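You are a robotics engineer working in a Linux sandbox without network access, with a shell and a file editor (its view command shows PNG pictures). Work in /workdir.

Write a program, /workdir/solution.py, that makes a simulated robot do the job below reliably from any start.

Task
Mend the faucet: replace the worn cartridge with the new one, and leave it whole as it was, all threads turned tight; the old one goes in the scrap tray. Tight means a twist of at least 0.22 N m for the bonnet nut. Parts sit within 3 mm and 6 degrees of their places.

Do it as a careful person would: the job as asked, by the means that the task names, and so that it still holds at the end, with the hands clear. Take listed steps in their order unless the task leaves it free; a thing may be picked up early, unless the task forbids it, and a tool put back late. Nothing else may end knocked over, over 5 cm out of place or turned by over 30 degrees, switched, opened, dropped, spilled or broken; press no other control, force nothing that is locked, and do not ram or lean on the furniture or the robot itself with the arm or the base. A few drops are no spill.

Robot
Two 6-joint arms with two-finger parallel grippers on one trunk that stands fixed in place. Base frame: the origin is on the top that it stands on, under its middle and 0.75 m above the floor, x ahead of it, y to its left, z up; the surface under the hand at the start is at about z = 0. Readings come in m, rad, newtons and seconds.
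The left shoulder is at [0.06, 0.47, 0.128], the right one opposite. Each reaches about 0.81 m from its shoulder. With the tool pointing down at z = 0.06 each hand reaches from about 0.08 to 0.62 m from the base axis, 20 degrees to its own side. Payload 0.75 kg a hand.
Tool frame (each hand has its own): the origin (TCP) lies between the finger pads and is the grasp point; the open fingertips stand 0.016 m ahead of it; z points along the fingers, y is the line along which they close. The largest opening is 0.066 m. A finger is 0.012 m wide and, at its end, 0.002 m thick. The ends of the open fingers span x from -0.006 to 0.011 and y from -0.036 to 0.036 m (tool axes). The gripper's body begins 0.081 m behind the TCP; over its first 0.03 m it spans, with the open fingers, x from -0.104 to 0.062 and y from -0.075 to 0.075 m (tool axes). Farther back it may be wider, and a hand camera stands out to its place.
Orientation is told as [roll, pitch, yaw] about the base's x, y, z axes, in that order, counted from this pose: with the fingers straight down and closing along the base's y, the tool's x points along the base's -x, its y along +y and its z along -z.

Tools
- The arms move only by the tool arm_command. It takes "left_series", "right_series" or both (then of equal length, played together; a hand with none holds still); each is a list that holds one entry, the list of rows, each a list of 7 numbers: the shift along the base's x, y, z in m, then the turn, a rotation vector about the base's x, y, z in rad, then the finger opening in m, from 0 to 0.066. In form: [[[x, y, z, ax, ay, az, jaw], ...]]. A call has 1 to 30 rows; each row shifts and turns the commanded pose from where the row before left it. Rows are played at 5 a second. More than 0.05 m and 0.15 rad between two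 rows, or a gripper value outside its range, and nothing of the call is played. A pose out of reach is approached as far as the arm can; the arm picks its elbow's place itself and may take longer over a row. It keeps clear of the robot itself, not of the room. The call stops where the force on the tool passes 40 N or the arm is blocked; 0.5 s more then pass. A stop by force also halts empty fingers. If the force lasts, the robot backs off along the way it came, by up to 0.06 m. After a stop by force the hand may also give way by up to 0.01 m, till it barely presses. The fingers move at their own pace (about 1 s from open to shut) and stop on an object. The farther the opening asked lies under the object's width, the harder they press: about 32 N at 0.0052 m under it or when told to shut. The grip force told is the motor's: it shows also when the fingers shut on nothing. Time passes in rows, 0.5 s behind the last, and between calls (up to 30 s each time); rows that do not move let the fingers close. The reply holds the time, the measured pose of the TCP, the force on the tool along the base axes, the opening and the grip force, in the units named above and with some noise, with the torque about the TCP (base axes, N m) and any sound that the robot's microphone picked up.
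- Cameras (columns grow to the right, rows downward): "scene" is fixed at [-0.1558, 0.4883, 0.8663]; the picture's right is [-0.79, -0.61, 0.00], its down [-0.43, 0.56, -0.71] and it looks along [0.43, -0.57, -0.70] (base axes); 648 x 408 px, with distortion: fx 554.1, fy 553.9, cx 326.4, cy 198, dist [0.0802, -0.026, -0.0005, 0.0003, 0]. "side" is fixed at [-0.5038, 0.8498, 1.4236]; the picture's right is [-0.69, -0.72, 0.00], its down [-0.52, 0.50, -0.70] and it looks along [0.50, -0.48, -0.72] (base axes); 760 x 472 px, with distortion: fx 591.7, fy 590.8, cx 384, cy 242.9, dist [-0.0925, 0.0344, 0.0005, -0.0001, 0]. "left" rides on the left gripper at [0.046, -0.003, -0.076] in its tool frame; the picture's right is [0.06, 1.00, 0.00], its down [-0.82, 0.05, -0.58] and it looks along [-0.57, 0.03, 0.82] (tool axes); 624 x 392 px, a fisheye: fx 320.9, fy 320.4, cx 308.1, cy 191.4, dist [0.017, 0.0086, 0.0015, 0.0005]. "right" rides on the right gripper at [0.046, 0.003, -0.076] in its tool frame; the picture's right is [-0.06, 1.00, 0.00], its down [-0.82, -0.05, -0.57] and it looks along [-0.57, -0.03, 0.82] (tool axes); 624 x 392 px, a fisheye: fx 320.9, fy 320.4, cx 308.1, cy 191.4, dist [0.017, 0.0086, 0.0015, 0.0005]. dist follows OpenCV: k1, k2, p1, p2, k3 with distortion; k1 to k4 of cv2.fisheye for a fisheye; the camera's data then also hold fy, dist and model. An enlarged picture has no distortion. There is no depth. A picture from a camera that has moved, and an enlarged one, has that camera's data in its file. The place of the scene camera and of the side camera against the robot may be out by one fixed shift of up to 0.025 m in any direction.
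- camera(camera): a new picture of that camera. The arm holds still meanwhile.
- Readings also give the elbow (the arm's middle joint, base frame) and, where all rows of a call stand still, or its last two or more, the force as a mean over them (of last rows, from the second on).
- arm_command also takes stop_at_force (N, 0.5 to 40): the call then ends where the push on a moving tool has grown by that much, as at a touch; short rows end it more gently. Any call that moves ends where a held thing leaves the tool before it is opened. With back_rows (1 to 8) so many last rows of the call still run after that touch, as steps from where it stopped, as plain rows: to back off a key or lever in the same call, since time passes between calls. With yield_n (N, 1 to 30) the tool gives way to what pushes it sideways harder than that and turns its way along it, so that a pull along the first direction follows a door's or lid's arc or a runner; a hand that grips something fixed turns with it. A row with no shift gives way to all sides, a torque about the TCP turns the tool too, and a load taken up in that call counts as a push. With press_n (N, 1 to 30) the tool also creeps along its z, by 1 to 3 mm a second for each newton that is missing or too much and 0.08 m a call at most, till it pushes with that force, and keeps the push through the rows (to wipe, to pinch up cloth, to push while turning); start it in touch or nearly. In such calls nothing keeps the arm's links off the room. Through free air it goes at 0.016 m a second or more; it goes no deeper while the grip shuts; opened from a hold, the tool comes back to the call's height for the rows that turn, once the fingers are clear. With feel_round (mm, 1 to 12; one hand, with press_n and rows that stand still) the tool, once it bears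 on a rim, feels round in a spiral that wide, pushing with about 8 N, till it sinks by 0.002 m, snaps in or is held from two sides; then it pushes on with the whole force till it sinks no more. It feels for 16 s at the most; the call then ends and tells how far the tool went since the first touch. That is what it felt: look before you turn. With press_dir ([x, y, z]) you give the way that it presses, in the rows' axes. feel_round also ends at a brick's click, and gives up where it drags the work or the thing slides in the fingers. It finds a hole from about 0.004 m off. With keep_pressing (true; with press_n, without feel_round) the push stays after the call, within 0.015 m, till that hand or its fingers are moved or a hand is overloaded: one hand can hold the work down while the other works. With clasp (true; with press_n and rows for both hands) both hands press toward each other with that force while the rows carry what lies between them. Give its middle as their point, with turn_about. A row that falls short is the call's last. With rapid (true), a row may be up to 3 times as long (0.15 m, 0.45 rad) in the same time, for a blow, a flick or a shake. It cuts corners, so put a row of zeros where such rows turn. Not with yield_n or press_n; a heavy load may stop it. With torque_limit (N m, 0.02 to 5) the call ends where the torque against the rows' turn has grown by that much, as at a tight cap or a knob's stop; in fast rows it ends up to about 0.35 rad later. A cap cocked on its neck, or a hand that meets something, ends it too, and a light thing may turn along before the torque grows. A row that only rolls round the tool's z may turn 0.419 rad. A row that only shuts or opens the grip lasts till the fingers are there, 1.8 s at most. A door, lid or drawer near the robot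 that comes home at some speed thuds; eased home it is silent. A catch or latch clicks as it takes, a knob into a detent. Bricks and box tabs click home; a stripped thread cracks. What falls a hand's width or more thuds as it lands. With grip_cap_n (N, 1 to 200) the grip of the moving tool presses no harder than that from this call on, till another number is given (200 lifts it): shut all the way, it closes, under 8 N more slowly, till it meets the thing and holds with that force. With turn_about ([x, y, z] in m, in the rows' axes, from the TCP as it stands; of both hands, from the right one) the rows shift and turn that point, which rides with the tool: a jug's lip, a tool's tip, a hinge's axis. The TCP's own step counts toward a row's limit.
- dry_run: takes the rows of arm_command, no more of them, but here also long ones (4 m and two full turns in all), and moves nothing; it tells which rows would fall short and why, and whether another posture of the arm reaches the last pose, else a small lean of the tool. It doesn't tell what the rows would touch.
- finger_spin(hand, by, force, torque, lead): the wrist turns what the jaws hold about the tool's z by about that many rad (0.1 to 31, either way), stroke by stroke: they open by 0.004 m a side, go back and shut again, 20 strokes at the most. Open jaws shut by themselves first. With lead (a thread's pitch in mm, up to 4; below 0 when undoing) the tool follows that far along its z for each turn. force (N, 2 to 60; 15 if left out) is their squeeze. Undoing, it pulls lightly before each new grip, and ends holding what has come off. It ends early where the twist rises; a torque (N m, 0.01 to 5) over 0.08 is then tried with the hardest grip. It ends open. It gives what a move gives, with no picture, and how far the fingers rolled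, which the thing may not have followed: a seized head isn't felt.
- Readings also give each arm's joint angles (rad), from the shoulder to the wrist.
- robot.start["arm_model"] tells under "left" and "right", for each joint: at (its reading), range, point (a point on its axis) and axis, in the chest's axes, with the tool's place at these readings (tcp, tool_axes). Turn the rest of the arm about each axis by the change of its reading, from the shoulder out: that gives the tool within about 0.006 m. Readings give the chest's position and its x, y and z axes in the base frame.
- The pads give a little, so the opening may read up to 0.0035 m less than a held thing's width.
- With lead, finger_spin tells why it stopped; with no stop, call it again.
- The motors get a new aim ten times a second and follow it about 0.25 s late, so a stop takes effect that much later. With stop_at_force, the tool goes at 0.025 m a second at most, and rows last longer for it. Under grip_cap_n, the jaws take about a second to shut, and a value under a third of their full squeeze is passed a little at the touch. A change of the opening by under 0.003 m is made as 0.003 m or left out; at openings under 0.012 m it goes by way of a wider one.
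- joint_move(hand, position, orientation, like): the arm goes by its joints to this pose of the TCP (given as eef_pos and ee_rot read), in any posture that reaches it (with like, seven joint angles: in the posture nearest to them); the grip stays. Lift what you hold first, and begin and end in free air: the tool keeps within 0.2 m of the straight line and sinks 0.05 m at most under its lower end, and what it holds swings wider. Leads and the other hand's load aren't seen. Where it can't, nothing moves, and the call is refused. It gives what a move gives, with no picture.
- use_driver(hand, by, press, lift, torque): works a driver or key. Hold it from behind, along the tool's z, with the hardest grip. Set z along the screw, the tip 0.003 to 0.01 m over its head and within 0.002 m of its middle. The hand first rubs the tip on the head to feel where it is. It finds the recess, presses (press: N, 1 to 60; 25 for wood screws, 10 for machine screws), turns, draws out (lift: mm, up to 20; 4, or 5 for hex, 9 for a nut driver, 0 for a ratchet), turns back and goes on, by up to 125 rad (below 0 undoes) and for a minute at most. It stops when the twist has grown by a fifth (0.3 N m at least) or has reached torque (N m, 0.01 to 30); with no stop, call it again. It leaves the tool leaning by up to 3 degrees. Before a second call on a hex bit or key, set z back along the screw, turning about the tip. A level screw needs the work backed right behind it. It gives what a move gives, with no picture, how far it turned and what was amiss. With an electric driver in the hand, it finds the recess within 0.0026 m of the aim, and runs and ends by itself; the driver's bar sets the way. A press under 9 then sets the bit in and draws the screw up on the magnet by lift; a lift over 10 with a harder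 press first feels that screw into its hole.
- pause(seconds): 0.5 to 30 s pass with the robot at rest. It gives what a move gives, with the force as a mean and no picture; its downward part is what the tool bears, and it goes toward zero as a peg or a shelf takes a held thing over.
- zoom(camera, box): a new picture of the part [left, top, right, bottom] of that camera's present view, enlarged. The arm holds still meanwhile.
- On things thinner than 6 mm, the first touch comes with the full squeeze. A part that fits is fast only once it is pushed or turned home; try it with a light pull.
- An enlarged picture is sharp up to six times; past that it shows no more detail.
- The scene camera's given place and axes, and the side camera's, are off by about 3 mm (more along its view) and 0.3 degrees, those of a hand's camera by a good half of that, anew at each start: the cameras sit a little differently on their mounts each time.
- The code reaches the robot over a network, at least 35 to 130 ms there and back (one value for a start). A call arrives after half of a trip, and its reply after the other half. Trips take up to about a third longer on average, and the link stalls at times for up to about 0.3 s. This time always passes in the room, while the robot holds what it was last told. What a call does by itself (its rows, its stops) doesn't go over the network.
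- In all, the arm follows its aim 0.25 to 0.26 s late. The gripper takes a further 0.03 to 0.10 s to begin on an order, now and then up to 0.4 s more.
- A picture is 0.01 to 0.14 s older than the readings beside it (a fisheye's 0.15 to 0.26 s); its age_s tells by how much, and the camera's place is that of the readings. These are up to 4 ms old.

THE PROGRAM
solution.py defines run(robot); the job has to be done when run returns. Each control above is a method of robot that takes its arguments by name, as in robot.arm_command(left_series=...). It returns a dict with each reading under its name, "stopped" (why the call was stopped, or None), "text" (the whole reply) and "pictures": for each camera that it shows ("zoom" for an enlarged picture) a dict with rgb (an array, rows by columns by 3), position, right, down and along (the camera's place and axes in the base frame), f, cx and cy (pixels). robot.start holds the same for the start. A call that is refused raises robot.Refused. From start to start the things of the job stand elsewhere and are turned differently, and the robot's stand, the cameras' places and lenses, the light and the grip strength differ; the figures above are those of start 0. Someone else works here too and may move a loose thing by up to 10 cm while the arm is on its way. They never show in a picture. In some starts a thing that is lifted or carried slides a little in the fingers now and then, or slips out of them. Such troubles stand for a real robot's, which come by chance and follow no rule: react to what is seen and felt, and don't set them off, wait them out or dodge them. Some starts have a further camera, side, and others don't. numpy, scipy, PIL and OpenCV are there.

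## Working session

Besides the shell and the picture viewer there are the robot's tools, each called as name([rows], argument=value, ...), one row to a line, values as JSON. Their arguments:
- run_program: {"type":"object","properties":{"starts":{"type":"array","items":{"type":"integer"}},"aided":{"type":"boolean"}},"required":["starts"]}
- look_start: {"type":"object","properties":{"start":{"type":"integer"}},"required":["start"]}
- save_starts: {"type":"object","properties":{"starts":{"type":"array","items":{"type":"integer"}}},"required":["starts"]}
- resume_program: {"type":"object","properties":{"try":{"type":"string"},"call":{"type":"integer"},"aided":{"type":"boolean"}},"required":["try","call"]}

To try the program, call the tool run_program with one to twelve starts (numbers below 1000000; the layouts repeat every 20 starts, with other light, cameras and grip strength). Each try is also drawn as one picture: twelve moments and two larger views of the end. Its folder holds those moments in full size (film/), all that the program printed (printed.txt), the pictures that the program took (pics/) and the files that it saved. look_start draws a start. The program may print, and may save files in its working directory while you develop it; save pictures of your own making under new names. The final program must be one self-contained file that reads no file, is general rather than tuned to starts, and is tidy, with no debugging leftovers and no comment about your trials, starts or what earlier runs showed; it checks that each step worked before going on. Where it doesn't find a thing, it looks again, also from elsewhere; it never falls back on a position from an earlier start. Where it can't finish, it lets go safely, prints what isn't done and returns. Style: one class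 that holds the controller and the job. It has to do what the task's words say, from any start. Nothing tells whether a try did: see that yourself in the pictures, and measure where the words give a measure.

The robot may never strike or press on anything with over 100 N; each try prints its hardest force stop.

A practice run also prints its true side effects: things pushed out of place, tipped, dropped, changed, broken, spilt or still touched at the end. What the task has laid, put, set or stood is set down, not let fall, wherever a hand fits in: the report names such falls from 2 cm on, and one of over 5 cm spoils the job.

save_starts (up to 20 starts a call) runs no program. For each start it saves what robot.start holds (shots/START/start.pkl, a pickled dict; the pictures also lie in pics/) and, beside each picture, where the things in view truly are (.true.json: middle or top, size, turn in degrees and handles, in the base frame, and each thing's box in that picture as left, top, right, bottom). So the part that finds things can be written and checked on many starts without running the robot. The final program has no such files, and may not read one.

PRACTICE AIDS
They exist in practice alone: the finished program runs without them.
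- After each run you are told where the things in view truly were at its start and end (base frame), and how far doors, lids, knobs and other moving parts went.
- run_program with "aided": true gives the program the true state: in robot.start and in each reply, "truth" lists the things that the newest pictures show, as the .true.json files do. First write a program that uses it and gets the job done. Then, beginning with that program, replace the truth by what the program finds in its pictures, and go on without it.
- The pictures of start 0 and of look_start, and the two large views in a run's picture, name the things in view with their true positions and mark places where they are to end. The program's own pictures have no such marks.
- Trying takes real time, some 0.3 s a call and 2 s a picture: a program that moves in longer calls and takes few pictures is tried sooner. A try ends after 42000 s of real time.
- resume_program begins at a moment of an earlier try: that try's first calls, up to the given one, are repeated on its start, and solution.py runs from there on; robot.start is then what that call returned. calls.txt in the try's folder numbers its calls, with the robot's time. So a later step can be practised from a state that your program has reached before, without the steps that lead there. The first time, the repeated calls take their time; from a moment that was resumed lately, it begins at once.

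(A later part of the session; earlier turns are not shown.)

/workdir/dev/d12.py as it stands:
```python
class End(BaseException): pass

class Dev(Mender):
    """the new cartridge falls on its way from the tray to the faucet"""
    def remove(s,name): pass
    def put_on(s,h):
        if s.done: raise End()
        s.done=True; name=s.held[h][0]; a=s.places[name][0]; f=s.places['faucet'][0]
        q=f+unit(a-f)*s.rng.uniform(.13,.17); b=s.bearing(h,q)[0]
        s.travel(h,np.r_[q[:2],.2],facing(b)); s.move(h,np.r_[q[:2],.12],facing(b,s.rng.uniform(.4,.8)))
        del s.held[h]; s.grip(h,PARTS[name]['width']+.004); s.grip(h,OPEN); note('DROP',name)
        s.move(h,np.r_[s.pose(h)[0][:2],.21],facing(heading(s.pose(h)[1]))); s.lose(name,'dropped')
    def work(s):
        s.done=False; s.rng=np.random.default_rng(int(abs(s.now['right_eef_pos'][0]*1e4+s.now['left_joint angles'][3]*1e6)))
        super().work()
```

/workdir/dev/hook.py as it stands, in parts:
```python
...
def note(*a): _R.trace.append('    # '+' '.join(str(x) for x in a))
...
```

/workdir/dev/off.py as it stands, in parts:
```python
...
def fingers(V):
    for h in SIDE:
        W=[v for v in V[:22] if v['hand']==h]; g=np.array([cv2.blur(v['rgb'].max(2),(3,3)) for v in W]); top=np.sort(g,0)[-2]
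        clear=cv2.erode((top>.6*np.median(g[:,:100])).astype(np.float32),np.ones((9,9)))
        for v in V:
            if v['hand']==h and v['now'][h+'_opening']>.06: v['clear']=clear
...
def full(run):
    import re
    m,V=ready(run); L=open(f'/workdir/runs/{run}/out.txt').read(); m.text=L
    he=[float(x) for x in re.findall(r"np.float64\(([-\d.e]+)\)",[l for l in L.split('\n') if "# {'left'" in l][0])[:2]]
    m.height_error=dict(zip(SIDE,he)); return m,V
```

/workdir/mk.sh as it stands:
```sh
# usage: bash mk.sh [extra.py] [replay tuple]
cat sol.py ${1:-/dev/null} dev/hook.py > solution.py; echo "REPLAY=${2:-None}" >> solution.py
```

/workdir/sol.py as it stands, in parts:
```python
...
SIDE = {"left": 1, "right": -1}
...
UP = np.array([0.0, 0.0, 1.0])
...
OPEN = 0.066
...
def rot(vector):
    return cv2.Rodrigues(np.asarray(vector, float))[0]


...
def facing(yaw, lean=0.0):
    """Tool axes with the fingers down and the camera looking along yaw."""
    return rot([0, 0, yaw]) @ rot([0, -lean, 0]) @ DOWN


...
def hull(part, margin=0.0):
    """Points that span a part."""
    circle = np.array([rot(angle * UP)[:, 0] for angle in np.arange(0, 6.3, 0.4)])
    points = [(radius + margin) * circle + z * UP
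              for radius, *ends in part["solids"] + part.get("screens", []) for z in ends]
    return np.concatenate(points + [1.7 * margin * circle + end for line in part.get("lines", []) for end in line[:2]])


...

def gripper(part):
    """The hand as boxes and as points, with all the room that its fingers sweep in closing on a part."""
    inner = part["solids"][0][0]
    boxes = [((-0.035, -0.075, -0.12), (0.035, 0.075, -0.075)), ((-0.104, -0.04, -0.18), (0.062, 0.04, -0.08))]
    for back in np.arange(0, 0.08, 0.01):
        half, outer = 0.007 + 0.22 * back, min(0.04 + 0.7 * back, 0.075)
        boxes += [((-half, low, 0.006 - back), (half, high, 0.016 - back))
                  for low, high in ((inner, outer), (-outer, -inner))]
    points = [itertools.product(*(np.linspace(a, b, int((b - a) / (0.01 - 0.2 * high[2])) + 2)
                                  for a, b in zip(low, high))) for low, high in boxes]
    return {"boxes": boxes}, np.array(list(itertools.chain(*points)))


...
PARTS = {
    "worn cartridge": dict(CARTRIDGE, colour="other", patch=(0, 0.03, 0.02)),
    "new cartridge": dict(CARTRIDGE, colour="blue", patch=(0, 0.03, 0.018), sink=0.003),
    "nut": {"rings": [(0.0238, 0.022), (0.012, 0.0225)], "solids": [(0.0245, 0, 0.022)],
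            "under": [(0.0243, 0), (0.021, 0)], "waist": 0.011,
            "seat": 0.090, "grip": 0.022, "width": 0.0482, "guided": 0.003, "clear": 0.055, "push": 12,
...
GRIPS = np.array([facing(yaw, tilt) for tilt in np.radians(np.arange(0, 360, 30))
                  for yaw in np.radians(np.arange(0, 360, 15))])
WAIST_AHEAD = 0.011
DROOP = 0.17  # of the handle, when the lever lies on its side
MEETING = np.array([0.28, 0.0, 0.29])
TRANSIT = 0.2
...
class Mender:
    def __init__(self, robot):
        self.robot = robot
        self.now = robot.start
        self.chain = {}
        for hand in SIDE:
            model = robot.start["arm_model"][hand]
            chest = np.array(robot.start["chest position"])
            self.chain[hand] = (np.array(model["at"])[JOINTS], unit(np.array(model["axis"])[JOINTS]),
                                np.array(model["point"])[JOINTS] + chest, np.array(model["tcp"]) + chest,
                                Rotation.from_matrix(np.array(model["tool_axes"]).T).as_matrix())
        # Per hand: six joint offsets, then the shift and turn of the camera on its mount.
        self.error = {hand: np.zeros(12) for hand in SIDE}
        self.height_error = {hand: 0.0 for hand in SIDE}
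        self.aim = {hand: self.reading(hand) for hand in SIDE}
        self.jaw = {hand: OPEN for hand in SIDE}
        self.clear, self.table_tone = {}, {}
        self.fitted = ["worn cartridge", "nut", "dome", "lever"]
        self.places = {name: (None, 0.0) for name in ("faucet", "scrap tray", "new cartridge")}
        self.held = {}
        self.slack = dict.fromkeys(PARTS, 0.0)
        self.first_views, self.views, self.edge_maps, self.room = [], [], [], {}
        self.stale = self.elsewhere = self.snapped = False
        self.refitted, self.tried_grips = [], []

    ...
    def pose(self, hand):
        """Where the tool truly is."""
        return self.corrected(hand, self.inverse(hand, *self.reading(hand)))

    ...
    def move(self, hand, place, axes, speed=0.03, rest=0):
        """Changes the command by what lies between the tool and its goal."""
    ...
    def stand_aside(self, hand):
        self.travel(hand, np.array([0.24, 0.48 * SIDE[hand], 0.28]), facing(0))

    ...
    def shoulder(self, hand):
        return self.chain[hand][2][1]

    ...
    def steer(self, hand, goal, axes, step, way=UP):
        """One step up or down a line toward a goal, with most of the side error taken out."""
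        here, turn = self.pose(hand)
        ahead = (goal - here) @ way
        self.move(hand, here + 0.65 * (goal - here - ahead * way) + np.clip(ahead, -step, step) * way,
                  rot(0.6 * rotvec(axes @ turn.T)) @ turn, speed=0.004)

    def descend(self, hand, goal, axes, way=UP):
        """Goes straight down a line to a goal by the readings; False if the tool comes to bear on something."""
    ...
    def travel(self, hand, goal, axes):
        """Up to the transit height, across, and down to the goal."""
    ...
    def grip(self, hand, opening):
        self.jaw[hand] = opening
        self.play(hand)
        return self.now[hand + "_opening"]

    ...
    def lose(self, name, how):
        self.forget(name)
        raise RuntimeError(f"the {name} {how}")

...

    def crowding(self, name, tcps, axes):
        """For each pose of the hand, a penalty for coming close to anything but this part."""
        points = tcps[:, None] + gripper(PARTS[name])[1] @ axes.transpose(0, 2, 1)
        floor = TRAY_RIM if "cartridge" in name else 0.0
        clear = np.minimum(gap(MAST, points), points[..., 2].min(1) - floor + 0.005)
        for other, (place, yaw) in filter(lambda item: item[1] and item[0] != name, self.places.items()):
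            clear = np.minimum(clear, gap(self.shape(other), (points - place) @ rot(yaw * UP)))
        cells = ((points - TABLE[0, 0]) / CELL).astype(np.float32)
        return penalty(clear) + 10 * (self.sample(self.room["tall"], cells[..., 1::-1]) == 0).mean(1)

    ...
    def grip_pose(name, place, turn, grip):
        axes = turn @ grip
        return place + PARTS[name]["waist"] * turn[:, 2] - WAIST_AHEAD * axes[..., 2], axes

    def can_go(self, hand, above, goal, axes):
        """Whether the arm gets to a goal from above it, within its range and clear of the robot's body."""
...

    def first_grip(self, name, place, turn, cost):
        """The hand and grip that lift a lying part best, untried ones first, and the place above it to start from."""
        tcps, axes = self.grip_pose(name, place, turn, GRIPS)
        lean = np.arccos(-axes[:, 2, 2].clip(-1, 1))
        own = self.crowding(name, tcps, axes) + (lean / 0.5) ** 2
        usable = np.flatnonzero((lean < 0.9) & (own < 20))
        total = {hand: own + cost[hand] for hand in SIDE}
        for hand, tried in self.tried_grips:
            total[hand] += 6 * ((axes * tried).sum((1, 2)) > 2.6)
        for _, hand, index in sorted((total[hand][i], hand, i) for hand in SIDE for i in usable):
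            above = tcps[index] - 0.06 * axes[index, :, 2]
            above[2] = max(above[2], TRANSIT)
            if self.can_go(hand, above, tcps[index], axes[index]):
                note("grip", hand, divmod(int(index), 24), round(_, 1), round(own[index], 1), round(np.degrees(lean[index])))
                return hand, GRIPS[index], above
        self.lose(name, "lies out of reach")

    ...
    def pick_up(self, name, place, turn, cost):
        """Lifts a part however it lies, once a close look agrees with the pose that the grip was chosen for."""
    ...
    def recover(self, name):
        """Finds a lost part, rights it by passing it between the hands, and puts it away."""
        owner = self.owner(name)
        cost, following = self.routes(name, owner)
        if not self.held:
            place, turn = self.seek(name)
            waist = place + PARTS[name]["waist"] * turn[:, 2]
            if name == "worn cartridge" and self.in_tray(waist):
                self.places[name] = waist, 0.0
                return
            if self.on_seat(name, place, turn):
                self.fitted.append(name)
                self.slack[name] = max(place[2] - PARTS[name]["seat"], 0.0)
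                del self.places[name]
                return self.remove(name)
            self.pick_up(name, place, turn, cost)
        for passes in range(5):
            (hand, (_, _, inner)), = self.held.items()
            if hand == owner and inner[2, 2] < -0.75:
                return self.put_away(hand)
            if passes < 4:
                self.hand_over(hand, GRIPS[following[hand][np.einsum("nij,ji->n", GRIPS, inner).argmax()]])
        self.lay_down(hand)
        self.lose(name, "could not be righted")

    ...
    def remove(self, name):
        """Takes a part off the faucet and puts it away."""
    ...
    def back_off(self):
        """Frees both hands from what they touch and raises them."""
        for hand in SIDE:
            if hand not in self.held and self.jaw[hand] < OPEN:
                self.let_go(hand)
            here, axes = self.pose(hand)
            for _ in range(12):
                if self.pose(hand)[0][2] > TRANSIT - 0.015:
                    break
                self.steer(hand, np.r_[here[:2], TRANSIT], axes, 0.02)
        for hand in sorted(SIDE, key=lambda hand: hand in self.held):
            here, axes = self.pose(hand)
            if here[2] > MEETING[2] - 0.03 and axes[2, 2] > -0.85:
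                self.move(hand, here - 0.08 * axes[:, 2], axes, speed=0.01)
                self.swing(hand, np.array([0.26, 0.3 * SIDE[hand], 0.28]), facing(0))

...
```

View /workdir/m1.png

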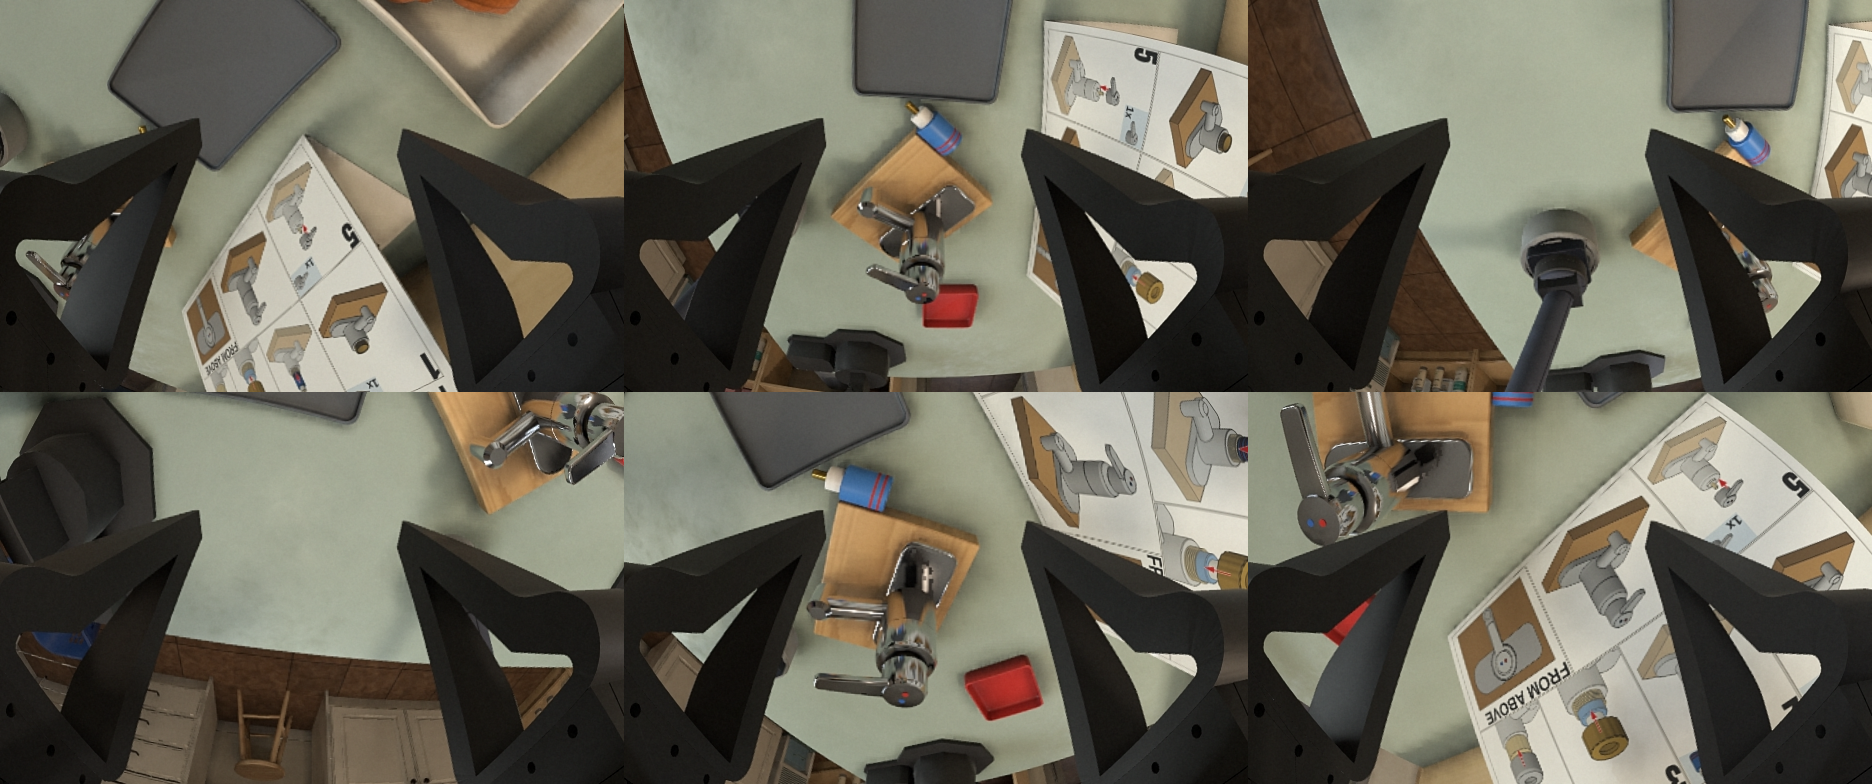

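```bash
cd /workdir; python3 - <<'EOF'
s=open('sol.py').read()
def rep(a,b):
    global s
    assert s.count(a)==1,a
    s=s.replace(a,b)
rep('''def gripper(part):
    """The hand as boxes and as points, with all the room that its fingers sweep in closing on a part."""
    inner = part["solids"][0][0]
''','''def gripper(part, opening=OPEN):
    """The hand as boxes and as points, with all the room that its fingers sweep in closing on a part."""
    inner = min(part["solids"][0][0], opening / 2)
''')
rep("min(0.04 + 0.7 * back, 0.075)","min(opening / 2 + 0.007 + 0.7 * back, 0.075)")
rep("def crowding(self, name, tcps, axes):","def crowding(self, name, tcps, axes, opening=OPEN):")
rep("gripper(PARTS[name])[1] @ axes.transpose","gripper(PARTS[name], opening)[1] @ axes.transpose")
rep('''    def first_grip(self, name, place, turn, cost):
        """The hand and grip that lift a lying part best, untried ones first, and the place above it to start from."""
        tcps, axes = self.grip_pose(name, place, turn, GRIPS)
        lean = np.arccos(-axes[:, 2, 2].clip(-1, 1))
        own = self.crowding(name, tcps, axes) + (lean / 0.5) ** 2
        usable = np.flatnonzero((lean < 0.9) & (own < 20))
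        total''','''    def awkwardness(self, name, place, turn, cost):
        """For each grip on a lying part, a penalty for leaning and crowding; infinite if it leads nowhere."""
        tcps, axes = self.grip_pose(name, place, turn, GRIPS)
        lean, own = np.arccos(-axes[:, 2, 2].clip(-1, 1)), np.full(len(GRIPS), np.inf)
        fair = (lean < 0.9) & (np.minimum(*cost.values()) < 50)
        own[fair] = self.crowding(name, tcps[fair], axes[fair]) + (lean[fair] / 0.5) ** 2
        return own

    def push_clear(self, name, place, turn, cost):
        """Pushes a part that lies too cramped for a grip a little way into the open, with shut fingers."""
        waist, options = place + PARTS[name]["waist"] * turn[:, 2], []
        body = place - waist + hull(PARTS[name]) @ turn.T
        rises = np.arange(0, body[:, 2].max() - 0.005, 0.002)
        for yaw, flip in itertools.product(np.radians(np.arange(0, 360, 15)), (0, np.pi)):
            way, axes = rot(yaw * UP)[:, 0], facing(yaw + flip)
            back = 0.012 - (body @ way).min()
            tcps = waist - back * way + np.outer(rises + 0.016, UP)
            costs = self.crowding(name, tcps, np.tile(axes, (len(tcps), 1, 1)), 0.0) + 200 * (rises + back)
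            after = self.awkwardness(name, place + PUSH * way, turn, cost).min()
            options.append((costs.min() + after, tcps[costs.argmin()], axes, way))
        for hand in SIDE:
            self.stand_aside(hand)
        for (_, tcp, axes, way), hand in itertools.product(sorted(options, key=lambda option: option[0])[:8], SIDE):
            above = np.r_[tcp[:2], TRANSIT]
            if self.can_go(hand, above, tcp, axes):
                note("push", hand, round(_, 1), (tcp * 1000).round(), way.round(2))
                self.jaw[hand] = 0.0
                self.travel(hand, above, axes)
                self.move(hand, tcp + 0.04 * UP, axes)
                self.descend(hand, tcp, axes)
                for _ in range(9):
                    self.steer(hand, tcp + (PUSH + 0.005) * way, axes, 0.004, way)
                self.move(hand, above + PUSH * way, axes, speed=0.015)
                self.grip(hand, OPEN)
                self.lose(name, "had to be pushed clear")

    def first_grip(self, name, place, turn, cost):
        """The hand and grip that lift a lying part best, untried ones first, and the place above it to start from."""
        (tcps, axes), own = self.grip_pose(name, place, turn, GRIPS), self.awkwardness(name, place, turn, cost)
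        usable = np.flatnonzero(own < 20)
        total''')
rep("round(own[index], 1), round(np.degrees(lean[index])))","round(own[index], 1))")
rep('''                return self.remove(name)
            self.pick_up(''','''                return self.remove(name)
            cramped = waist[2] < 0.06 and self.awkwardness(name, place, turn, cost).min() > 7
            if cramped and self.pushed.count(name) < 2:
                self.pushed.append(name)
                self.push_clear(name, place, turn, cost)
            self.pick_up(''')
rep("self.refitted, self.tried_grips = [], []","self.refitted, self.pushed, self.tried_grips = [], [], []")
rep("WAIST_AHEAD = 0.011\n","WAIST_AHEAD = 0.011\nPUSH = 0.025\n")
open('sol.py','w').write(s)
EOF
awk 'length>120 && !/note\(/' sol.py; cat dev/g0.py; ls dev/cache | head -80 | tr '\n' ' '; grep -n "DROP\|TROUBLE\|# stock" runs/044_start16/out.txt | head; grep -n 'cam right' runs/044_start16/out.txt | sed -n 22p | cut -c1-40; grep -c dry runs/044_start16/calls.txt;  sed -n 120,150p runs/044_start16/calls.txt | tr '\n' ' '
```

```text
from frompics import *
import cv2,time
def state(G,f):
    S=pickle.load(open(f,'rb')); m=mender(G,S['start'])
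    for k,v in S['state'].items(): setattr(m,k,v)
    fix=lambda vs:[dict(v,edges={},dist=[float(k) for k in v['dist']]) for v in vs]
    m.views,m.first_views,S['close']=fix(S['views']),fix(S['first']),fix(S['close']); return m,S
if __name__=='__main__':
    G=load(); globals().update({k:G[k] for k in 'PARTS TABLE CELL UP'.split()}); rows=[]
    for f in sys.argv[1:]:
        m,S=state(G,f); c=np.array(S['truth']['centre'])
        views=list(map(m.news,m.first_views,m.views)); pv=m.plan_view(views,[v['changed']*(1-m.colour(v,'blue')) for v in views],.02)
        spots=m.patches(pv,.025)[:4]; print(f,c,spots[:,:2].tolist())
        i,j=((c-TABLE[0,0])[:2]/CELL).astype(int); pad=np.pad(pv,30)[i:i+60,j:j+60]; row=[np.dstack([cv2.resize(pad*255,(300,300),interpolation=0)]*3).astype(np.uint8)]
        for s in spots: cv2.circle(row[0],tuple((((s-c)[1::-1]/CELL+30.5)*5).astype(int).tolist()),4,(255,0,0),-1)
        for v in m.best_views(PARTS['lever'],views,c):
            x,y=m.project(v,c).astype(int); im=v['rgb'].copy(); ch=v['changed']; im=cv2.resize(np.pad(im,((60,60),(60,60),(0,0)))[y:y+120,x:x+120],(300,300),interpolation=cv2.INTER_CUBIC)
            ch=cv2.resize(np.pad(ch,60)[y:y+120,x:x+120],(300,300),interpolation=0); im[cv2.morphologyEx(ch,cv2.MORPH_GRADIENT,np.ones((2,2)))>0]=(0,255,255); row.append(im)
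        rows.append(np.hstack(row))
    Image.fromarray(np.vstack(rows)).save('/tmp/a.png')
024_start0_0.pkl 024_start0_1.pkl 024_start0_2.pkl 024_start16_0.pkl 024_start16_1.pkl 024_start16_2.pkl 024_start3_0.pkl 024_start9_0.pkl 024_start9_1.pkl 024_start9_2.pkl 029_start74_0.pkl 029_start74_1.pkl 029_start74_2.pkl 029_start74_3.pkl 029_start74_4.pkl 029_start74_5.pkl L029_start66_0.pkl L029_start74_0.pkl L029_start74_1.pkl L029_start77_0.pkl L029_start82_0.pkl L029_start82_1.pkl L029_start83_0.pkl L030_start100_0.pkl L030_start100_1.pkl L034_start100_0.pkl L034_start101_0.pkl L034_start101_1.pkl L034_start103_0.pkl L034_start105_0.pkl L034_start106_0.pkl L034_start106_1.pkl L034_start107_0.pkl L034_start107_1.pkl 51:    # stock faucet [ 0.2257 -0.0234 -0.0009] -0.81 0.42
52:    # stock scrap tray [ 0.265  -0.2552 -0.0046] 3.09 0.52
53:    # stock new cartridge [0.2831 0.2109 0.0027] 0.0 0.47
76:    # DROP new cartridge
78:    # TROUBLE the new cartridge dropped 
129:    # stock faucet [ 0.2257 -0.0236 -0.0006] -0.82 0.41
130:    # stock scrap tray [ 0.2658 -0.2549 -0.0044] 3.1 0.49
139:    # TROUBLE the new cartridge lies out of reach 
190:    # stock faucet [ 0.2256 -0.0235 -0.0007] -0.82 0.41
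191:    # stock scrap tray [ 0.2658 -0.2549 -0.0043] 3.1 0.49
126:118 cam right |faucet [206, -4, 50] 
0
120 197.1 s arm_command 121 227.8 s arm_command 122 228.8 s arm_command 123 229.9 s arm_command 124 230.9 s arm_command 125 233.3 s arm_command 126 233.3 s camera 127 235.5 s arm_command 128 235.6 s camera 129 238.0 s arm_command 130 238.1 s camera 131 240.2 s arm_command 132 240.3 s camera 133 242.7 s arm_command 134 242.8 s camera 135 245.6 s arm_command 136 245.7 s camera 137 248.0 s arm_command 138 248.1 s camera 139 251.1 s arm_command 140 251.1 s camera 141 253.2 s arm_command 142 253.2 s camera 143 255.4 s arm_command 144 255.5 s camera 145 258.1 s arm_command 146 258.1 s camera 147 261.2 s arm_command 148 264.4 s arm_command 149 266.8 s arm_command 150 266.8 s camera 
```

```bash
cd /workdir; sed -n 116,121p runs/044_start16/calls.txt; sed -n 126,128p runs/044_start16/out.txt | cut -c1-80; bash mk.sh dev/d12.py "('044_start16',119)"
```

```text
116 188.4 s camera
117 190.8 s arm_command
118 190.9 s camera
119 193.9 s arm_command
120 197.1 s arm_command
121 227.8 s arm_command
118 cam right |faucet [206, -4, 50] -137 0 |new [240, 117, 17] 43 90 |dome [226,
119 r roll<travel<stand_aside p=[ 271.9 -124.6  265.6] z=[0.1 0.4] yaw=4.0 F=[2.
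120 r move<travel<stand_aside p=[ 241.6 -483.2  288.6] z=[0.6 1.5] yaw=-0.1 F=[4
```

resume_program(try="044_start16", call=119, aided=true)

```text
start 16: the program ran to its end; ended at 668 s after 277 calls; force stops 0; side effects: new cartridge is still touched; picture: runs/045_start16/film.png
truly, at the start (base frame, m): spare faucet middle [0.206, -0.004, 0.05], turned -137.0 degrees; new cartridge middle [0.284, 0.21, 0.042], turned 99.0 degrees; trim dome middle [0.226, -0.025, 0.105], turned -137.0 degrees; mixer lever middle [0.208, -0.006, 0.144], turned -137.0 degrees; scrap tray top [0.266, -0.256, 0.004], turned -93.0 degrees; faucet leaflet middle [0.483, 0.04, 0.133], turned -85.0 degrees; scrap tray middle [0.266, -0.256, 0.013], turned -93.0 degrees; parts tray middle [0.244, 0.25, 0.005], turned -96.0 degrees
truly, at the end (base frame, m): spare faucet middle [0.206, -0.004, 0.05], turned -137.0 degrees; new cartridge middle [0.239, 0.213, 0.063], turned 0.0 degrees; trim dome middle [0.226, -0.025, 0.105], turned -137.0 degrees; mixer lever middle [0.208, -0.006, 0.144], turned -137.0 degrees; scrap tray top [0.266, -0.256, 0.004], turned -93.0 degrees; parts tray middle [0.244, 0.251, 0.005], turned -96.0 degrees; faucet leaflet middle [0.483, 0.04, 0.133], turned -85.0 degrees; orange t-shirt middle [0.336, 0.503, 0.036], its own corners (two of the hem, then the upper outer ends) [[0.34, 0.424, 0.005], [0.332, 0.496, 0.005], [0.434, 0.552, 0.005], [0.259, 0.448, 0.005]], the middle of its top edge [0.359, 0.587, 0.009], 21% lying open; washing tub middle [0.345, 0.5, 0.035], turned -90.0 degrees; scrap tray middle [0.266, -0.256, 0.013], turned -93.0 degrees
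Trouble: the new cartridge dropped.
Trouble: the new cartridge had to be pushed clear.
Trouble: the new cartridge had to be pushed clear.
394 <run_path>.End
```

```bash
cd /workdir; sed -n '/DROP new/,$p' runs/045_start16/out.txt | grep -E '# (grip|seize|TROUBLE|miss|push)|push_clear' | cut -c1-150 | head -70; sed -n '/DROP new/,$p' runs/045_start16/out.txt | grep -o '|new [^|]*' | uniq | head
```

```text
    # TROUBLE the new cartridge dropped 
    # push left 13.9 [273.  83.  35.] [-0.71  0.71  0.  ]
123 l roll<travel<push_clear p=[237.7 478.2 279.7] z=[-2.3  0.7] yaw=-102.4 F=[-2.1, -0.1, -4.2] Tz=-0.01 o=0.0 
124 l move<travel<push_clear p=[274.3  85.2 197.5] z=[-0.3  0.1] yaw=134.9 F=[-4.9, 8.5, -4.0] Tz=0.02 o=0.0 
125 l move<push_clear<recover p=[273.6  83.2  80.4] z=[-0.2 -0.3] yaw=134.6 F=[0.6, -1.6, 3.8] Tz=0.03 o=0.0 
136 l move<steer<push_clear p=[270.3  86.6  30.8] z=[-0.3  0.5] yaw=134.9 F=[2.9, -4.4, 1.4] Tz=-0.02 o=0.0 
137 l move<steer<push_clear p=[266.9  90.3  27.3] z=[-0.7  1.2] yaw=134.8 F=[4.8, -8.7, -1.3] Tz=-0.03 o=0.0 
138 l move<steer<push_clear p=[263.1  92.7  31.7] z=[-0.3  0.3] yaw=135.3 F=[5.2, -8.9, -1.3] Tz=-0.05 o=0.0 
139 l move<steer<push_clear p=[260.8  94.8  35.3] z=[-0.1 -0. ] yaw=135.1 F=[5.0, -9.3, -1.1] Tz=0.01 o=0.0 
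140 l move<steer<push_clear p=[258.3  98.1  35.5] z=[-0.1 -0.1] yaw=135.0 F=[4.8, -8.9, -1.4] Tz=-0.01 o=0.0 
141 l move<steer<push_clear p=[255.   99.4  35.8] z=[ 0. -0.] yaw=134.9 F=[4.8, -9.0, -1.7] Tz=0.03 o=0.0 
142 l move<steer<push_clear p=[251.9 102.3  36.2] z=[0.1 0.1] yaw=134.9 F=[5.4, -9.0, -2.2] Tz=0.0 o=0.0 
143 l move<steer<push_clear p=[251.2 103.5  35.8] z=[0.1 0. ] yaw=134.9 F=[5.4, -7.4, -1.5] Tz=0.0 o=0.0 
144 l move<steer<push_clear p=[250.9 104.   35.8] z=[0.1 0. ] yaw=134.9 F=[5.0, -9.4, -1.7] Tz=0.01 o=0.0 
145 l move<push_clear<recover p=[255.7  97.9 193.8] z=[-0.1  0.6] yaw=135.2 F=[-0.5, -0.6, -4.3] Tz=0.01 o=0.0 
146 l grip<push_clear<recover p=[255.9  97.6 195.8] z=[-0.1  0.5] yaw=135.2 F=[1.1, -0.3, -4.0] Tz=-0.04 o=0.0659 
    # TROUBLE the new cartridge had to be pushed clear 
    # push left 14.2 [259. 109.  30.] [-0.87  0.5   0.  ]
200 l roll<travel<push_clear p=[239.  481.6 279.6] z=[-1.2  0.6] yaw=-87.9 F=[-2.0, 0.9, -2.6] Tz=-0.02 o=0.0 
201 l move<travel<push_clear p=[257.9 110.4 194.7] z=[-0.5  0.8] yaw=150.2 F=[-4.5, 7.0, -3.1] Tz=0.03 o=0.0 
202 l move<push_clear<recover p=[259.4 107.8  76.1] z=[ 0.3 -0.6] yaw=149.4 F=[0.0, -0.9, 2.8] Tz=0.03 o=0.0 
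212 l move<steer<push_clear p=[256.8 110.6  26.7] z=[-0.1  0.3] yaw=149.8 F=[1.3, -3.5, 3.3] Tz=0.05 o=0.0 
213 l move<steer<push_clear p=[252.1 113.1  23.6] z=[-0.4  0.8] yaw=149.8 F=[4.1, -7.0, -1.5] Tz=0.0 o=0.0 
214 l move<steer<push_clear p=[248.3 115.9  26.2] z=[-0.3  0.5] yaw=149.7 F=[5.5, -8.1, -1.6] Tz=-0.06 o=0.0 
215 l move<steer<push_clear p=[244.9 117.   29. ] z=[-0.2  0.2] yaw=150.1 F=[4.1, -8.4, -1.9] Tz=-0.05 o=0.0 
216 l move<steer<push_clear p=[240.2 119.3  30.4] z=[0.3 0.1] yaw=150.2 F=[4.9, -7.2, -2.0] Tz=0.05 o=0.0 
217 l move<steer<push_clear p=[237.1 120.7  30.3] z=[ 0.2 -0. ] yaw=150.2 F=[4.0, -6.5, -1.5] Tz=-0.03 o=0.0 
218 l move<steer<push_clear p=[234.7 123.3  29.2] z=[-0.2  0.1] yaw=150.2 F=[5.1, -8.1, -1.3] Tz=-0.03 o=0.0 
219 l move<steer<push_clear p=[233.8 123.6  29.7] z=[-0.1  0. ] yaw=150.1 F=[4.1, -7.3, -2.1] Tz=-0.11 o=0.0 
220 l move<steer<push_clear p=[233.  124.1  29.9] z=[-0.1  0. ] yaw=150.1 F=[4.8, -8.2, -2.0] Tz=-0.06 o=0.0 
221 l move<push_clear<recover p=[236.9 119.1 195.1] z=[-0.2  0.2] yaw=149.8 F=[-0.1, -1.2, -4.6] Tz=0.0 o=0.0 
222 l grip<push_clear<recover p=[236.9 119.2 196.9] z=[-0.1  0.1] yaw=149.9 F=[1.9, -4.1, -1.7] Tz=0.01 o=0.0659 
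    # TROUBLE the new cartridge had to be pushed clear 
    # grip left (2, 19) 9.8 3.8
    # miss [-0.4 -1.7 -0.1]
    # seize 0.0331
    # miss [-0.2 -1.  -1. ]
    # seize 0.0331
    # miss [-0.4  0.  -0.5]
    # seize 0.0331
    # miss [-0.2 -0.3 -0.3]
|new [240, 117, 17] 43 90 
|new [217, 131, 17] 63 90 
|new [188, 135, 17] 80 90 
|new [160, 137, 189] 80 90 
|new [280, 9, 288] 25 120 
|new [259, -161, 263] 35 179 
|new [281, 7, 284] -2 91 
|new [259, 158, 280] 55 2 
|new [239, 212, 90] -1 1 
|new [241, 209, 42] 0 0 
```

```bash
cd /workdir; sed -i 's/^PUSH = 0.025/PUSH = 0.035/; s/for _ in range(9):\n                    self.steer(hand, tcp + (PUSH/XX/' sol.py; python3 - <<'EOF'
s=open('sol.py').read()
a='''                for _ in range(9):
                    self.steer(hand, tcp + (PUSH'''
assert a in s
open('sol.py','w').write(s.replace(a,a.replace('range(9)','range(12)')))
EOF
cat > dev/d13.py <<'EOF'
class End(BaseException): pass

class Dev(Mender):
    """the new cartridge is laid on its side against the board"""
    def remove(s,name): pass
    def put_on(s,h):
        if s.done: raise End()
        s.done=True; name=s.held[h][0]; f,yaw=s.places['faucet']; T=rot(yaw*UP)
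        cands=[(f+T@[x,y,0],T@np.array(w,float)) for x,y,w in((-.03,.113,(1,0,0)),(-.03,-.113,(1,0,0)),(-.125,.055,(0,1,0)),(-.125,-.055,(0,1,0)))]
        q,w=max(cands,key=lambda c:c[0][1]+s.rng.uniform(0,.05))
        if w@(q-s.shoulder(h))<0: w=-w
        b=np.arctan2(w[1],w[0]); q=q-w*.03
        s.travel(h,np.r_[q[:2],.2],facing(b)); s.move(h,np.r_[q[:2],.1],facing(b,1.1),rest=2); s.move(h,np.r_[q[:2],.075],facing(b,1.1),rest=2)
        del s.held[h]; s.grip(h,PARTS[name]['width']+.004); s.grip(h,.04); note('DROP',name)
        s.move(h,np.r_[s.pose(h)[0][:2],.21],facing(b,1.1)); s.grip(h,OPEN); s.move(h,np.r_[s.pose(h)[0][:2],.21],facing(b)); s.lose(name,'dropped')
    def work(s):
        s.done=False; s.rng=np.random.default_rng(int(abs(s.now['right_eef_pos'][0]*1e4+s.now['left_joint angles'][3]*1e6)))
        super().work()
EOF
bash mk.sh dev/d13.py
```

```text
(no output)
```

run_program(starts=[2,11,10,13,5,16], aided=true)

```text
start 2: the program ran to its end; ended at 695 s after 554 calls; force stops 0; side effects: new cartridge is still touched; picture: runs/046_start2/film.png
truly, at the start (base frame, m): spare faucet middle [0.191, 0.019, 0.05], turned -88.0 degrees; new cartridge middle [0.202, 0.295, 0.042], turned -137.0 degrees; trim dome middle [0.221, 0.02, 0.105], turned -88.0 degrees; mixer lever middle [0.194, 0.019, 0.144], turned -88.0 degrees; scrap tray top [0.272, -0.211, 0.004], turned -75.0 degrees; faucet leaflet middle [0.47, 0.121, 0.133], turned -87.0 degrees; scrap tray middle [0.272, -0.211, 0.013], turned -75.0 degrees; parts tray middle [0.203, 0.28, 0.005], turned -95.0 degrees
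truly, at the end (base frame, m): spare faucet middle [0.191, 0.019, 0.05], turned -88.0 degrees; new cartridge middle [0.065, 0.15, 0.059], turned -107.0 degrees; trim dome middle [0.221, 0.02, 0.105], turned -88.0 degrees; mixer lever middle [0.194, 0.019, 0.144], turned -88.0 degrees; scrap tray top [0.272, -0.211, 0.004], turned -75.0 degrees; parts tray middle [0.204, 0.282, 0.005], turned -96.0 degrees; scrap tray middle [0.272, -0.211, 0.013], turned -75.0 degrees; faucet leaflet middle [0.47, 0.121, 0.133], turned -87.0 degrees
Trouble: the new cartridge dropped.
Trouble: the new cartridge had to be pushed clear.
549 <run_path>.End

start 11: the program ran to its end; ended at 1374 s after 906 calls; force stops 0; side effects: none; picture: runs/046_start11/film.png
truly, at the start (base frame, m): spare faucet middle [0.258, -0.059, 0.05], turned -98.0 degrees; new cartridge middle [0.27, 0.187, 0.042], turned 10.0 degrees; trim dome middle [0.287, -0.063, 0.105], turned -98.0 degrees; mixer lever middle [0.261, -0.06, 0.144], turned -98.0 degrees; scrap tray top [0.3, -0.291, 0.004], turned -95.0 degrees; scrap tray middle [0.3, -0.291, 0.013], turned -95.0 degrees; parts tray middle [0.284, 0.195, 0.005], turned -98.0 degrees; faucet leaflet middle [0.532, -0.063, 0.133], turned -96.0 degrees
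truly, at the end (base frame, m): spare faucet middle [0.258, -0.059, 0.05], turned -98.0 degrees; new cartridge middle [0.195, 0.057, 0.017], turned -98.0 degrees; trim dome middle [0.287, -0.063, 0.105], turned -98.0 degrees; mixer lever middle [0.261, -0.06, 0.144], turned -98.0 degrees; scrap tray top [0.3, -0.291, 0.004], turned -95.0 degrees; orange t-shirt middle [0.386, 0.453, 0.036], its own corners (two of the hem, then the upper outer ends) [[0.39, 0.374, 0.005], [0.382, 0.446, 0.005], [0.484, 0.502, 0.005], [0.309, 0.398, 0.005]], the middle of its top edge [0.409, 0.537, 0.009], 21% lying open; washing tub middle [0.395, 0.45, 0.035], turned -90.0 degrees; scrap tray middle [0.3, -0.291, 0.013], turned -95.0 degrees; parts tray middle [0.291, 0.218, 0.005], turned -102.0 degrees
Trouble: the new cartridge dropped.
Trouble: the new cartridge had to be pushed clear.
Trouble: the new cartridge had to be pushed clear.
Trouble: the new cartridge could not be gripped.
Trouble: the new cartridge could not be gripped.
Trouble: the new cartridge could not be gripped.
Trouble: the new cartridge could not be gripped.
Not done: fit the new cartridge, fit the nut, fit the dome, fit the lever

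start 10: the program ran to its end; ended at 644 s after 404 calls; force stops 0; side effects: new cartridge is still touched; picture: runs/046_start10/film.png
truly, at the start (base frame, m): spare faucet middle [0.286, -0.027, 0.05], turned -64.0 degrees; new cartridge middle [0.292, 0.212, 0.042], turned -15.0 degrees; trim dome middle [0.313, -0.015, 0.105], turned -64.0 degrees; mixer lever middle [0.289, -0.026, 0.144], turned -64.0 degrees; scrap tray top [0.323, -0.268, 0.004], turned -59.0 degrees; scrap tray middle [0.323, -0.268, 0.013], turned -59.0 degrees; faucet leaflet middle [0.529, -0.014, 0.133], turned -90.0 degrees; parts tray middle [0.291, 0.247, 0.005], turned -89.0 degrees
truly, at the end (base frame, m): spare faucet middle [0.286, -0.027, 0.05], turned -64.0 degrees; new cartridge middle [0.156, 0.097, 0.057], turned -108.0 degrees; trim dome middle [0.314, -0.014, 0.105], turned -85.0 degrees; mixer lever middle [0.289, -0.026, 0.144], turned -64.0 degrees; scrap tray top [0.323, -0.268, 0.004], turned -59.0 degrees; parts tray middle [0.291, 0.248, 0.005], turned -89.0 degrees; scrap tray middle [0.323, -0.268, 0.013], turned -59.0 degrees; faucet leaflet middle [0.529, -0.014, 0.133], turned -90.0 degrees
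Trouble: the new cartridge dropped.
Trouble: the new cartridge had to be pushed clear.
Trouble: the new cartridge had to be pushed clear.
402 <run_path>.End

start 13: the program ran to its end; ended at 782 s after 491 calls; force stops 0; side effects: new cartridge is still touched; picture: runs/046_start13/film.png
truly, at the start (base frame, m): spare faucet middle [0.258, 0.019, 0.05], turned -76.0 degrees; new cartridge middle [0.249, 0.211, 0.042], turned 27.0 degrees; trim dome middle [0.287, 0.027, 0.105], turned -76.0 degrees; mixer lever middle [0.261, 0.02, 0.144], turned -76.0 degrees; scrap tray top [0.25, -0.245, 0.004], turned -55.0 degrees; faucet leaflet middle [0.481, 0.028, 0.133], turned -93.0 degrees; scrap tray middle [0.25, -0.245, 0.013], turned -55.0 degrees; parts tray middle [0.264, 0.251, 0.005], turned -92.0 degrees
truly, at the end (base frame, m): spare faucet middle [0.258, 0.019, 0.05], turned -76.0 degrees; new cartridge middle [0.277, 0.255, 0.063], turned -13.0 degrees; trim dome middle [0.287, 0.027, 0.105], turned -76.0 degrees; mixer lever middle [0.261, 0.02, 0.144], turned -76.0 degrees; scrap tray top [0.25, -0.245, 0.004], turned -55.0 degrees; parts tray middle [0.269, 0.29, 0.005], turned -97.0 degrees; orange t-shirt middle [0.339, 0.515, 0.036], its own corners (two of the hem, then the upper outer ends) [[0.34, 0.436, 0.005], [0.335, 0.508, 0.005], [0.44, 0.559, 0.005], [0.26, 0.464, 0.005]], the middle of its top edge [0.367, 0.598, 0.009], 21% lying open; washing tub middle [0.348, 0.511, 0.035], turned -93.0 degrees; faucet leaflet middle [0.481, 0.028, 0.133], turned -93.0 degrees; scrap tray middle [0.25, -0.245, 0.013], turned -55.0 degrees
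truly, parts that move: brown carton left wall turns from 90 (shut) to 0 (open) degrees: 2 at the start, 2 to 2 on the way, 2 at the end
Trouble: the new cartridge dropped.
Trouble: the new cartridge had to be pushed clear.
Trouble: the new cartridge had to be pushed clear.
Trouble: the new cartridge slipped out of the fingers.
488 <run_path>.End

start 5: the program ran to its end; ended at 821 s after 419 calls; force stops 2, the hardest at 42 N; side effects: none; picture: runs/046_start5/film.png
truly, at the start (base frame, m): spare faucet middle [0.273, -0.017, 0.05], turned -53.0 degrees; new cartridge middle [0.401, 0.205, 0.042], turned -4.0 degrees; trim dome middle [0.296, 0.001, 0.105], turned -53.0 degrees; mixer lever middle [0.275, -0.015, 0.144], turned -53.0 degrees; scrap tray top [0.365, -0.267, 0.004], turned -79.0 degrees; parts tray middle [0.341, 0.242, 0.005], turned -90.0 degrees; scrap tray middle [0.365, -0.267, 0.013], turned -79.0 degrees; faucet leaflet middle [0.573, -0.025, 0.133], turned -88.0 degrees; orange t-shirt middle [0.436, 0.503, 0.036], its own corners (two of the hem, then the upper outer ends) [[0.44, 0.424, 0.005], [0.432, 0.496, 0.005], [0.534, 0.552, 0.005], [0.359, 0.448, 0.005]], the middle of its top edge [0.459, 0.587, 0.009], 21% lying open
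truly, at the end (base frame, m): spare faucet middle [0.273, -0.017, 0.05], turned -53.0 degrees; new cartridge middle [0.227, 0.083, 0.017], turned -53.0 degrees; trim dome middle [0.296, 0.001, 0.105], turned -53.0 degrees; mixer lever middle [0.275, -0.015, 0.144], turned -53.0 degrees; scrap tray top [0.365, -0.267, 0.004], turned -79.0 degrees; orange t-shirt middle [0.436, 0.503, 0.036], its own corners (two of the hem, then the upper outer ends) [[0.44, 0.424, 0.005], [0.432, 0.496, 0.005], [0.534, 0.552, 0.005], [0.359, 0.448, 0.005]], the middle of its top edge [0.459, 0.587, 0.009], 21% lying open; washing tub middle [0.445, 0.5, 0.035], turned -90.0 degrees; scrap tray middle [0.365, -0.267, 0.013], turned -79.0 degrees; parts tray middle [0.341, 0.242, 0.005], turned -90.0 degrees
Trouble: the new cartridge dropped.
Trouble: the left hand was stopped on its way.
Trouble: the left hand was stopped on its way.
Trouble: the new cartridge slipped out of the fingers.
Trouble: the new cartridge lies out of reach.
Trouble: the new cartridge lies out of reach.
Trouble: the new cartridge lies out of reach.
Not done: fit the new cartridge, fit the nut, fit the dome, fit the lever

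start 16: the program ran to its end; ended at 508 s after 303 calls; force stops 0; side effects: none; picture: runs/046_start16/film.png
truly, at the start (base frame, m): spare faucet middle [0.206, -0.004, 0.05], turned -137.0 degrees; new cartridge middle [0.284, 0.21, 0.042], turned 99.0 degrees; trim dome middle [0.226, -0.025, 0.105], turned -137.0 degrees; mixer lever middle [0.208, -0.006, 0.144], turned -137.0 degrees; scrap tray top [0.266, -0.256, 0.004], turned -93.0 degrees; faucet leaflet middle [0.483, 0.04, 0.133], turned -85.0 degrees; scrap tray middle [0.266, -0.256, 0.013], turned -93.0 degrees; parts tray middle [0.244, 0.25, 0.005], turned -96.0 degrees
truly, at the end (base frame, m): spare faucet middle [0.206, -0.004, 0.05], turned -137.0 degrees; new cartridge middle [0.12, -0.145, 0.038], turned 25.0 degrees; trim dome middle [0.226, -0.025, 0.105], turned -137.0 degrees; mixer lever middle [0.208, -0.006, 0.144], turned -137.0 degrees; scrap tray top [0.266, -0.256, 0.004], turned -93.0 degrees; orange t-shirt middle [0.336, 0.503, 0.036], its own corners (two of the hem, then the upper outer ends) [[0.34, 0.424, 0.005], [0.332, 0.496, 0.005], [0.434, 0.552, 0.005], [0.259, 0.448, 0.005]], the middle of its top edge [0.359, 0.587, 0.009], 21% lying open; washing tub middle [0.345, 0.5, 0.035], turned -90.0 degrees; parts tray middle [0.245, 0.259, 0.005], turned -97.0 degrees; scrap tray middle [0.266, -0.256, 0.013], turned -93.0 degrees
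Trouble: the new cartridge dropped.
Trouble: the new cartridge had to be pushed clear.
Trouble: it found no way there; nothing moved.
Trouble: it found no way there; nothing moved.
Trouble: it found no way there; nothing moved.
Trouble: it found no way there; nothing moved.
Trouble: it found no way there; nothing moved.
Not done: fit the new cartridge, fit the nut, fit the dome, fit the lever
```

```bash
cd /workdir; for s in 2 11 10 13 5 16; do echo == $s; sed -n '/DROP new/,$p' runs/046_start$s/out.txt | awk '/\|new /{match($0,/\|new [^|]*/); t=substr($0,RSTART,RLENGTH)} /# (grip|seize|TROUBLE|push)/{print substr($0,5,75), "   ", t}' | head -16; done
```

```text
== 2
# TROUBLE the new cartridge dropped      
# push left 8.0 [163. 119.  35.] [0. 1. 0.]     |new [150, 150, 17] -92 90 
# TROUBLE the new cartridge had to be pushed clear      |new [150, 150, 17] -92 90 
# grip left (3, 19) 7.5 0.5     |new [171, 374, 21] -96 90 
# seize 0.0     |new [171, 374, 21] -96 90 
# grip left (9, 6) 14.6 7.6     |new [171, 374, 21] -96 90 
# seize 0.0333     |new [171, 374, 21] -96 90 
# seize 0.0336     |new [280, 6, 284] 115 137 
# seize 0.0333     |new [279, 11, 287] 0 87 
== 11
# TROUBLE the new cartridge dropped      
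# push left 10.2 [287.  51.  31.] [-0.87  0.5   0.  ]     |new [236, 74, 17] 84 90 
# TROUBLE the new cartridge had to be pushed clear      |new [236, 74, 17] 84 90 
# push left 7.3 [208.  53.  36.] [0.26 0.97 0.  ]     |new [203, 85, 17] 82 90 
# TROUBLE the new cartridge had to be pushed clear      |new [203, 85, 17] 82 90 
# grip left (3, 17) 26.7 19.7     |new [195, 57, 17] -97 90 
# seize 0.0     |new [195, 57, 17] -97 90 
# grip left (9, 7) 25.2 18.2     |new [195, 57, 17] -97 90 
# seize 0.0     |new [195, 57, 17] -97 90 
# grip left (9, 7) 32.1 19.1     |new [195, 57, 17] -97 90 
# seize 0.0     |new [195, 57, 17] -97 90 
# TROUBLE the new cartridge could not be gripped      |new [195, 57, 17] -97 90 
# grip left (3, 21) 31.6 18.6     |new [195, 57, 17] -97 90 
# seize 0.0     |new [195, 57, 17] -97 90 
# grip left (9, 7) 37.5 18.5     |new [195, 57, 17] -97 90 
# seize 0.0     |new [195, 57, 17] -97 90 
== 10
# TROUBLE the new cartridge dropped      
# push left 20.7 [228.  44.  43.] [0.5  0.87 0.  ]     |new [265, 86, 17] -65 90 
# TROUBLE the new cartridge had to be pushed clear      |new [265, 86, 17] -65 90 
# push left 11.4 [286.  79.  43.] [-0.87  0.5   0.  ]     |new [269, 103, 17] -51 90 
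# TROUBLE the new cartridge had to be pushed clear      |new [269, 103, 17] -51 90 
# grip left (9, 7) 11.6 4.6     |new [256, 119, 17] 128 90 
# seize 0.0333     |new [256, 119, 17] 128 90 
# seize 0.033     |new [288, 6, 281] 132 134 
# seize 0.033     |new [287, 11, 287] 0 91 
== 13
# TROUBLE the new cartridge dropped      
# push left 9.3 [205.  95.  44.] [0. 1. 0.]     |new [194, 128, 17] 96 90 
# TROUBLE the new cartridge had to be pushed clear      |new [194, 128, 17] 96 90 
# push left 7.5 [194. 111.  36.] [0.26 0.97 0.  ]     |new [191, 145, 17] 85 90 
# TROUBLE the new cartridge had to be pushed clear      |new [191, 145, 17] 85 90 
# grip left (3, 18) 7.4 0.4     |new [192, 176, 17] 83 90 
# seize 0.0332     |new [192, 176, 17] 83 90 
# seize 0.0332     |new [280, 14, 285] -24 134 
# seize 0.0332     |new [282, 12, 283] 176 87 
# TROUBLE the new cartridge slipped out of the fingers      |new [261, 165, 272] 124 0 
# grip left (0, 0) 0.0 0.0     |new [118, 128, 38] 44 0 
# seize 0.0332     |new [118, 128, 38] 44 0 
== 5
# TROUBLE the new cartridge dropped      
# push left 13.3 [234.  59.  41.] [-0.71  0.71  0.  ]     |new [222, 90, 17] -54 90 
# TROUBLE the left hand was stopped on its way      |new [222, 90, 17] -54 90 
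# push left 12.1 [234.  59.  41.] [-0.71  0.71  0.  ]     |new [222, 90, 17] -54 90 
# TROUBLE the left hand was stopped on its way      |new [222, 90, 17] -54 90 
# grip left (3, 17) 18.8 11.8     |new [222, 90, 17] -54 90 
# seize 0.0315     |new [222, 90, 17] -54 90 
# TROUBLE the new cartridge slipped out of the fingers      |new [222, 90, 17] -54 90 
# TROUBLE the new cartridge lies out of reach      |new [227, 83, 17] -53 90 
# TROUBLE the new cartridge lies out of reach      |new [227, 83, 17] -53 90 
# TROUBLE the new cartridge lies out of reach      |new [227, 83, 17] -53 90 
== 16
# TROUBLE the new cartridge dropped      
# push left 10.2 [216.  98.  44.] [-0.71  0.71  0.  ]     |new [203, 126, 17] -52 90 
# TROUBLE the new cartridge had to be pushed clear      |new [203, 126, 17] -52 90 
# grip left (3, 20) 7.7 0.7     |new [184, 142, 17] -97 90 
# seize 0.0331     |new [184, 142, 17] -97 90 
# seize 0.0331     |new [280, 10, 283] -42 134 
# TROUBLE it found no way there; nothing moved Traceback (most recent call      |new [260, -161, 263] -54 179 
# TROUBLE it found no way there; nothing moved Traceback (most recent call      |new [260, -161, 263] -54 179 
# TROUBLE it found no way there; nothing moved Traceback (most recent call      |new [260, -161, 263] -54 179 
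# TROUBLE it found no way there; nothing moved Traceback (most recent call      |new [260, -161, 263] -54 179 
# TROUBLE it found no way there; nothing moved Traceback (most recent call      |new [260, -161, 263] -54 179 
```

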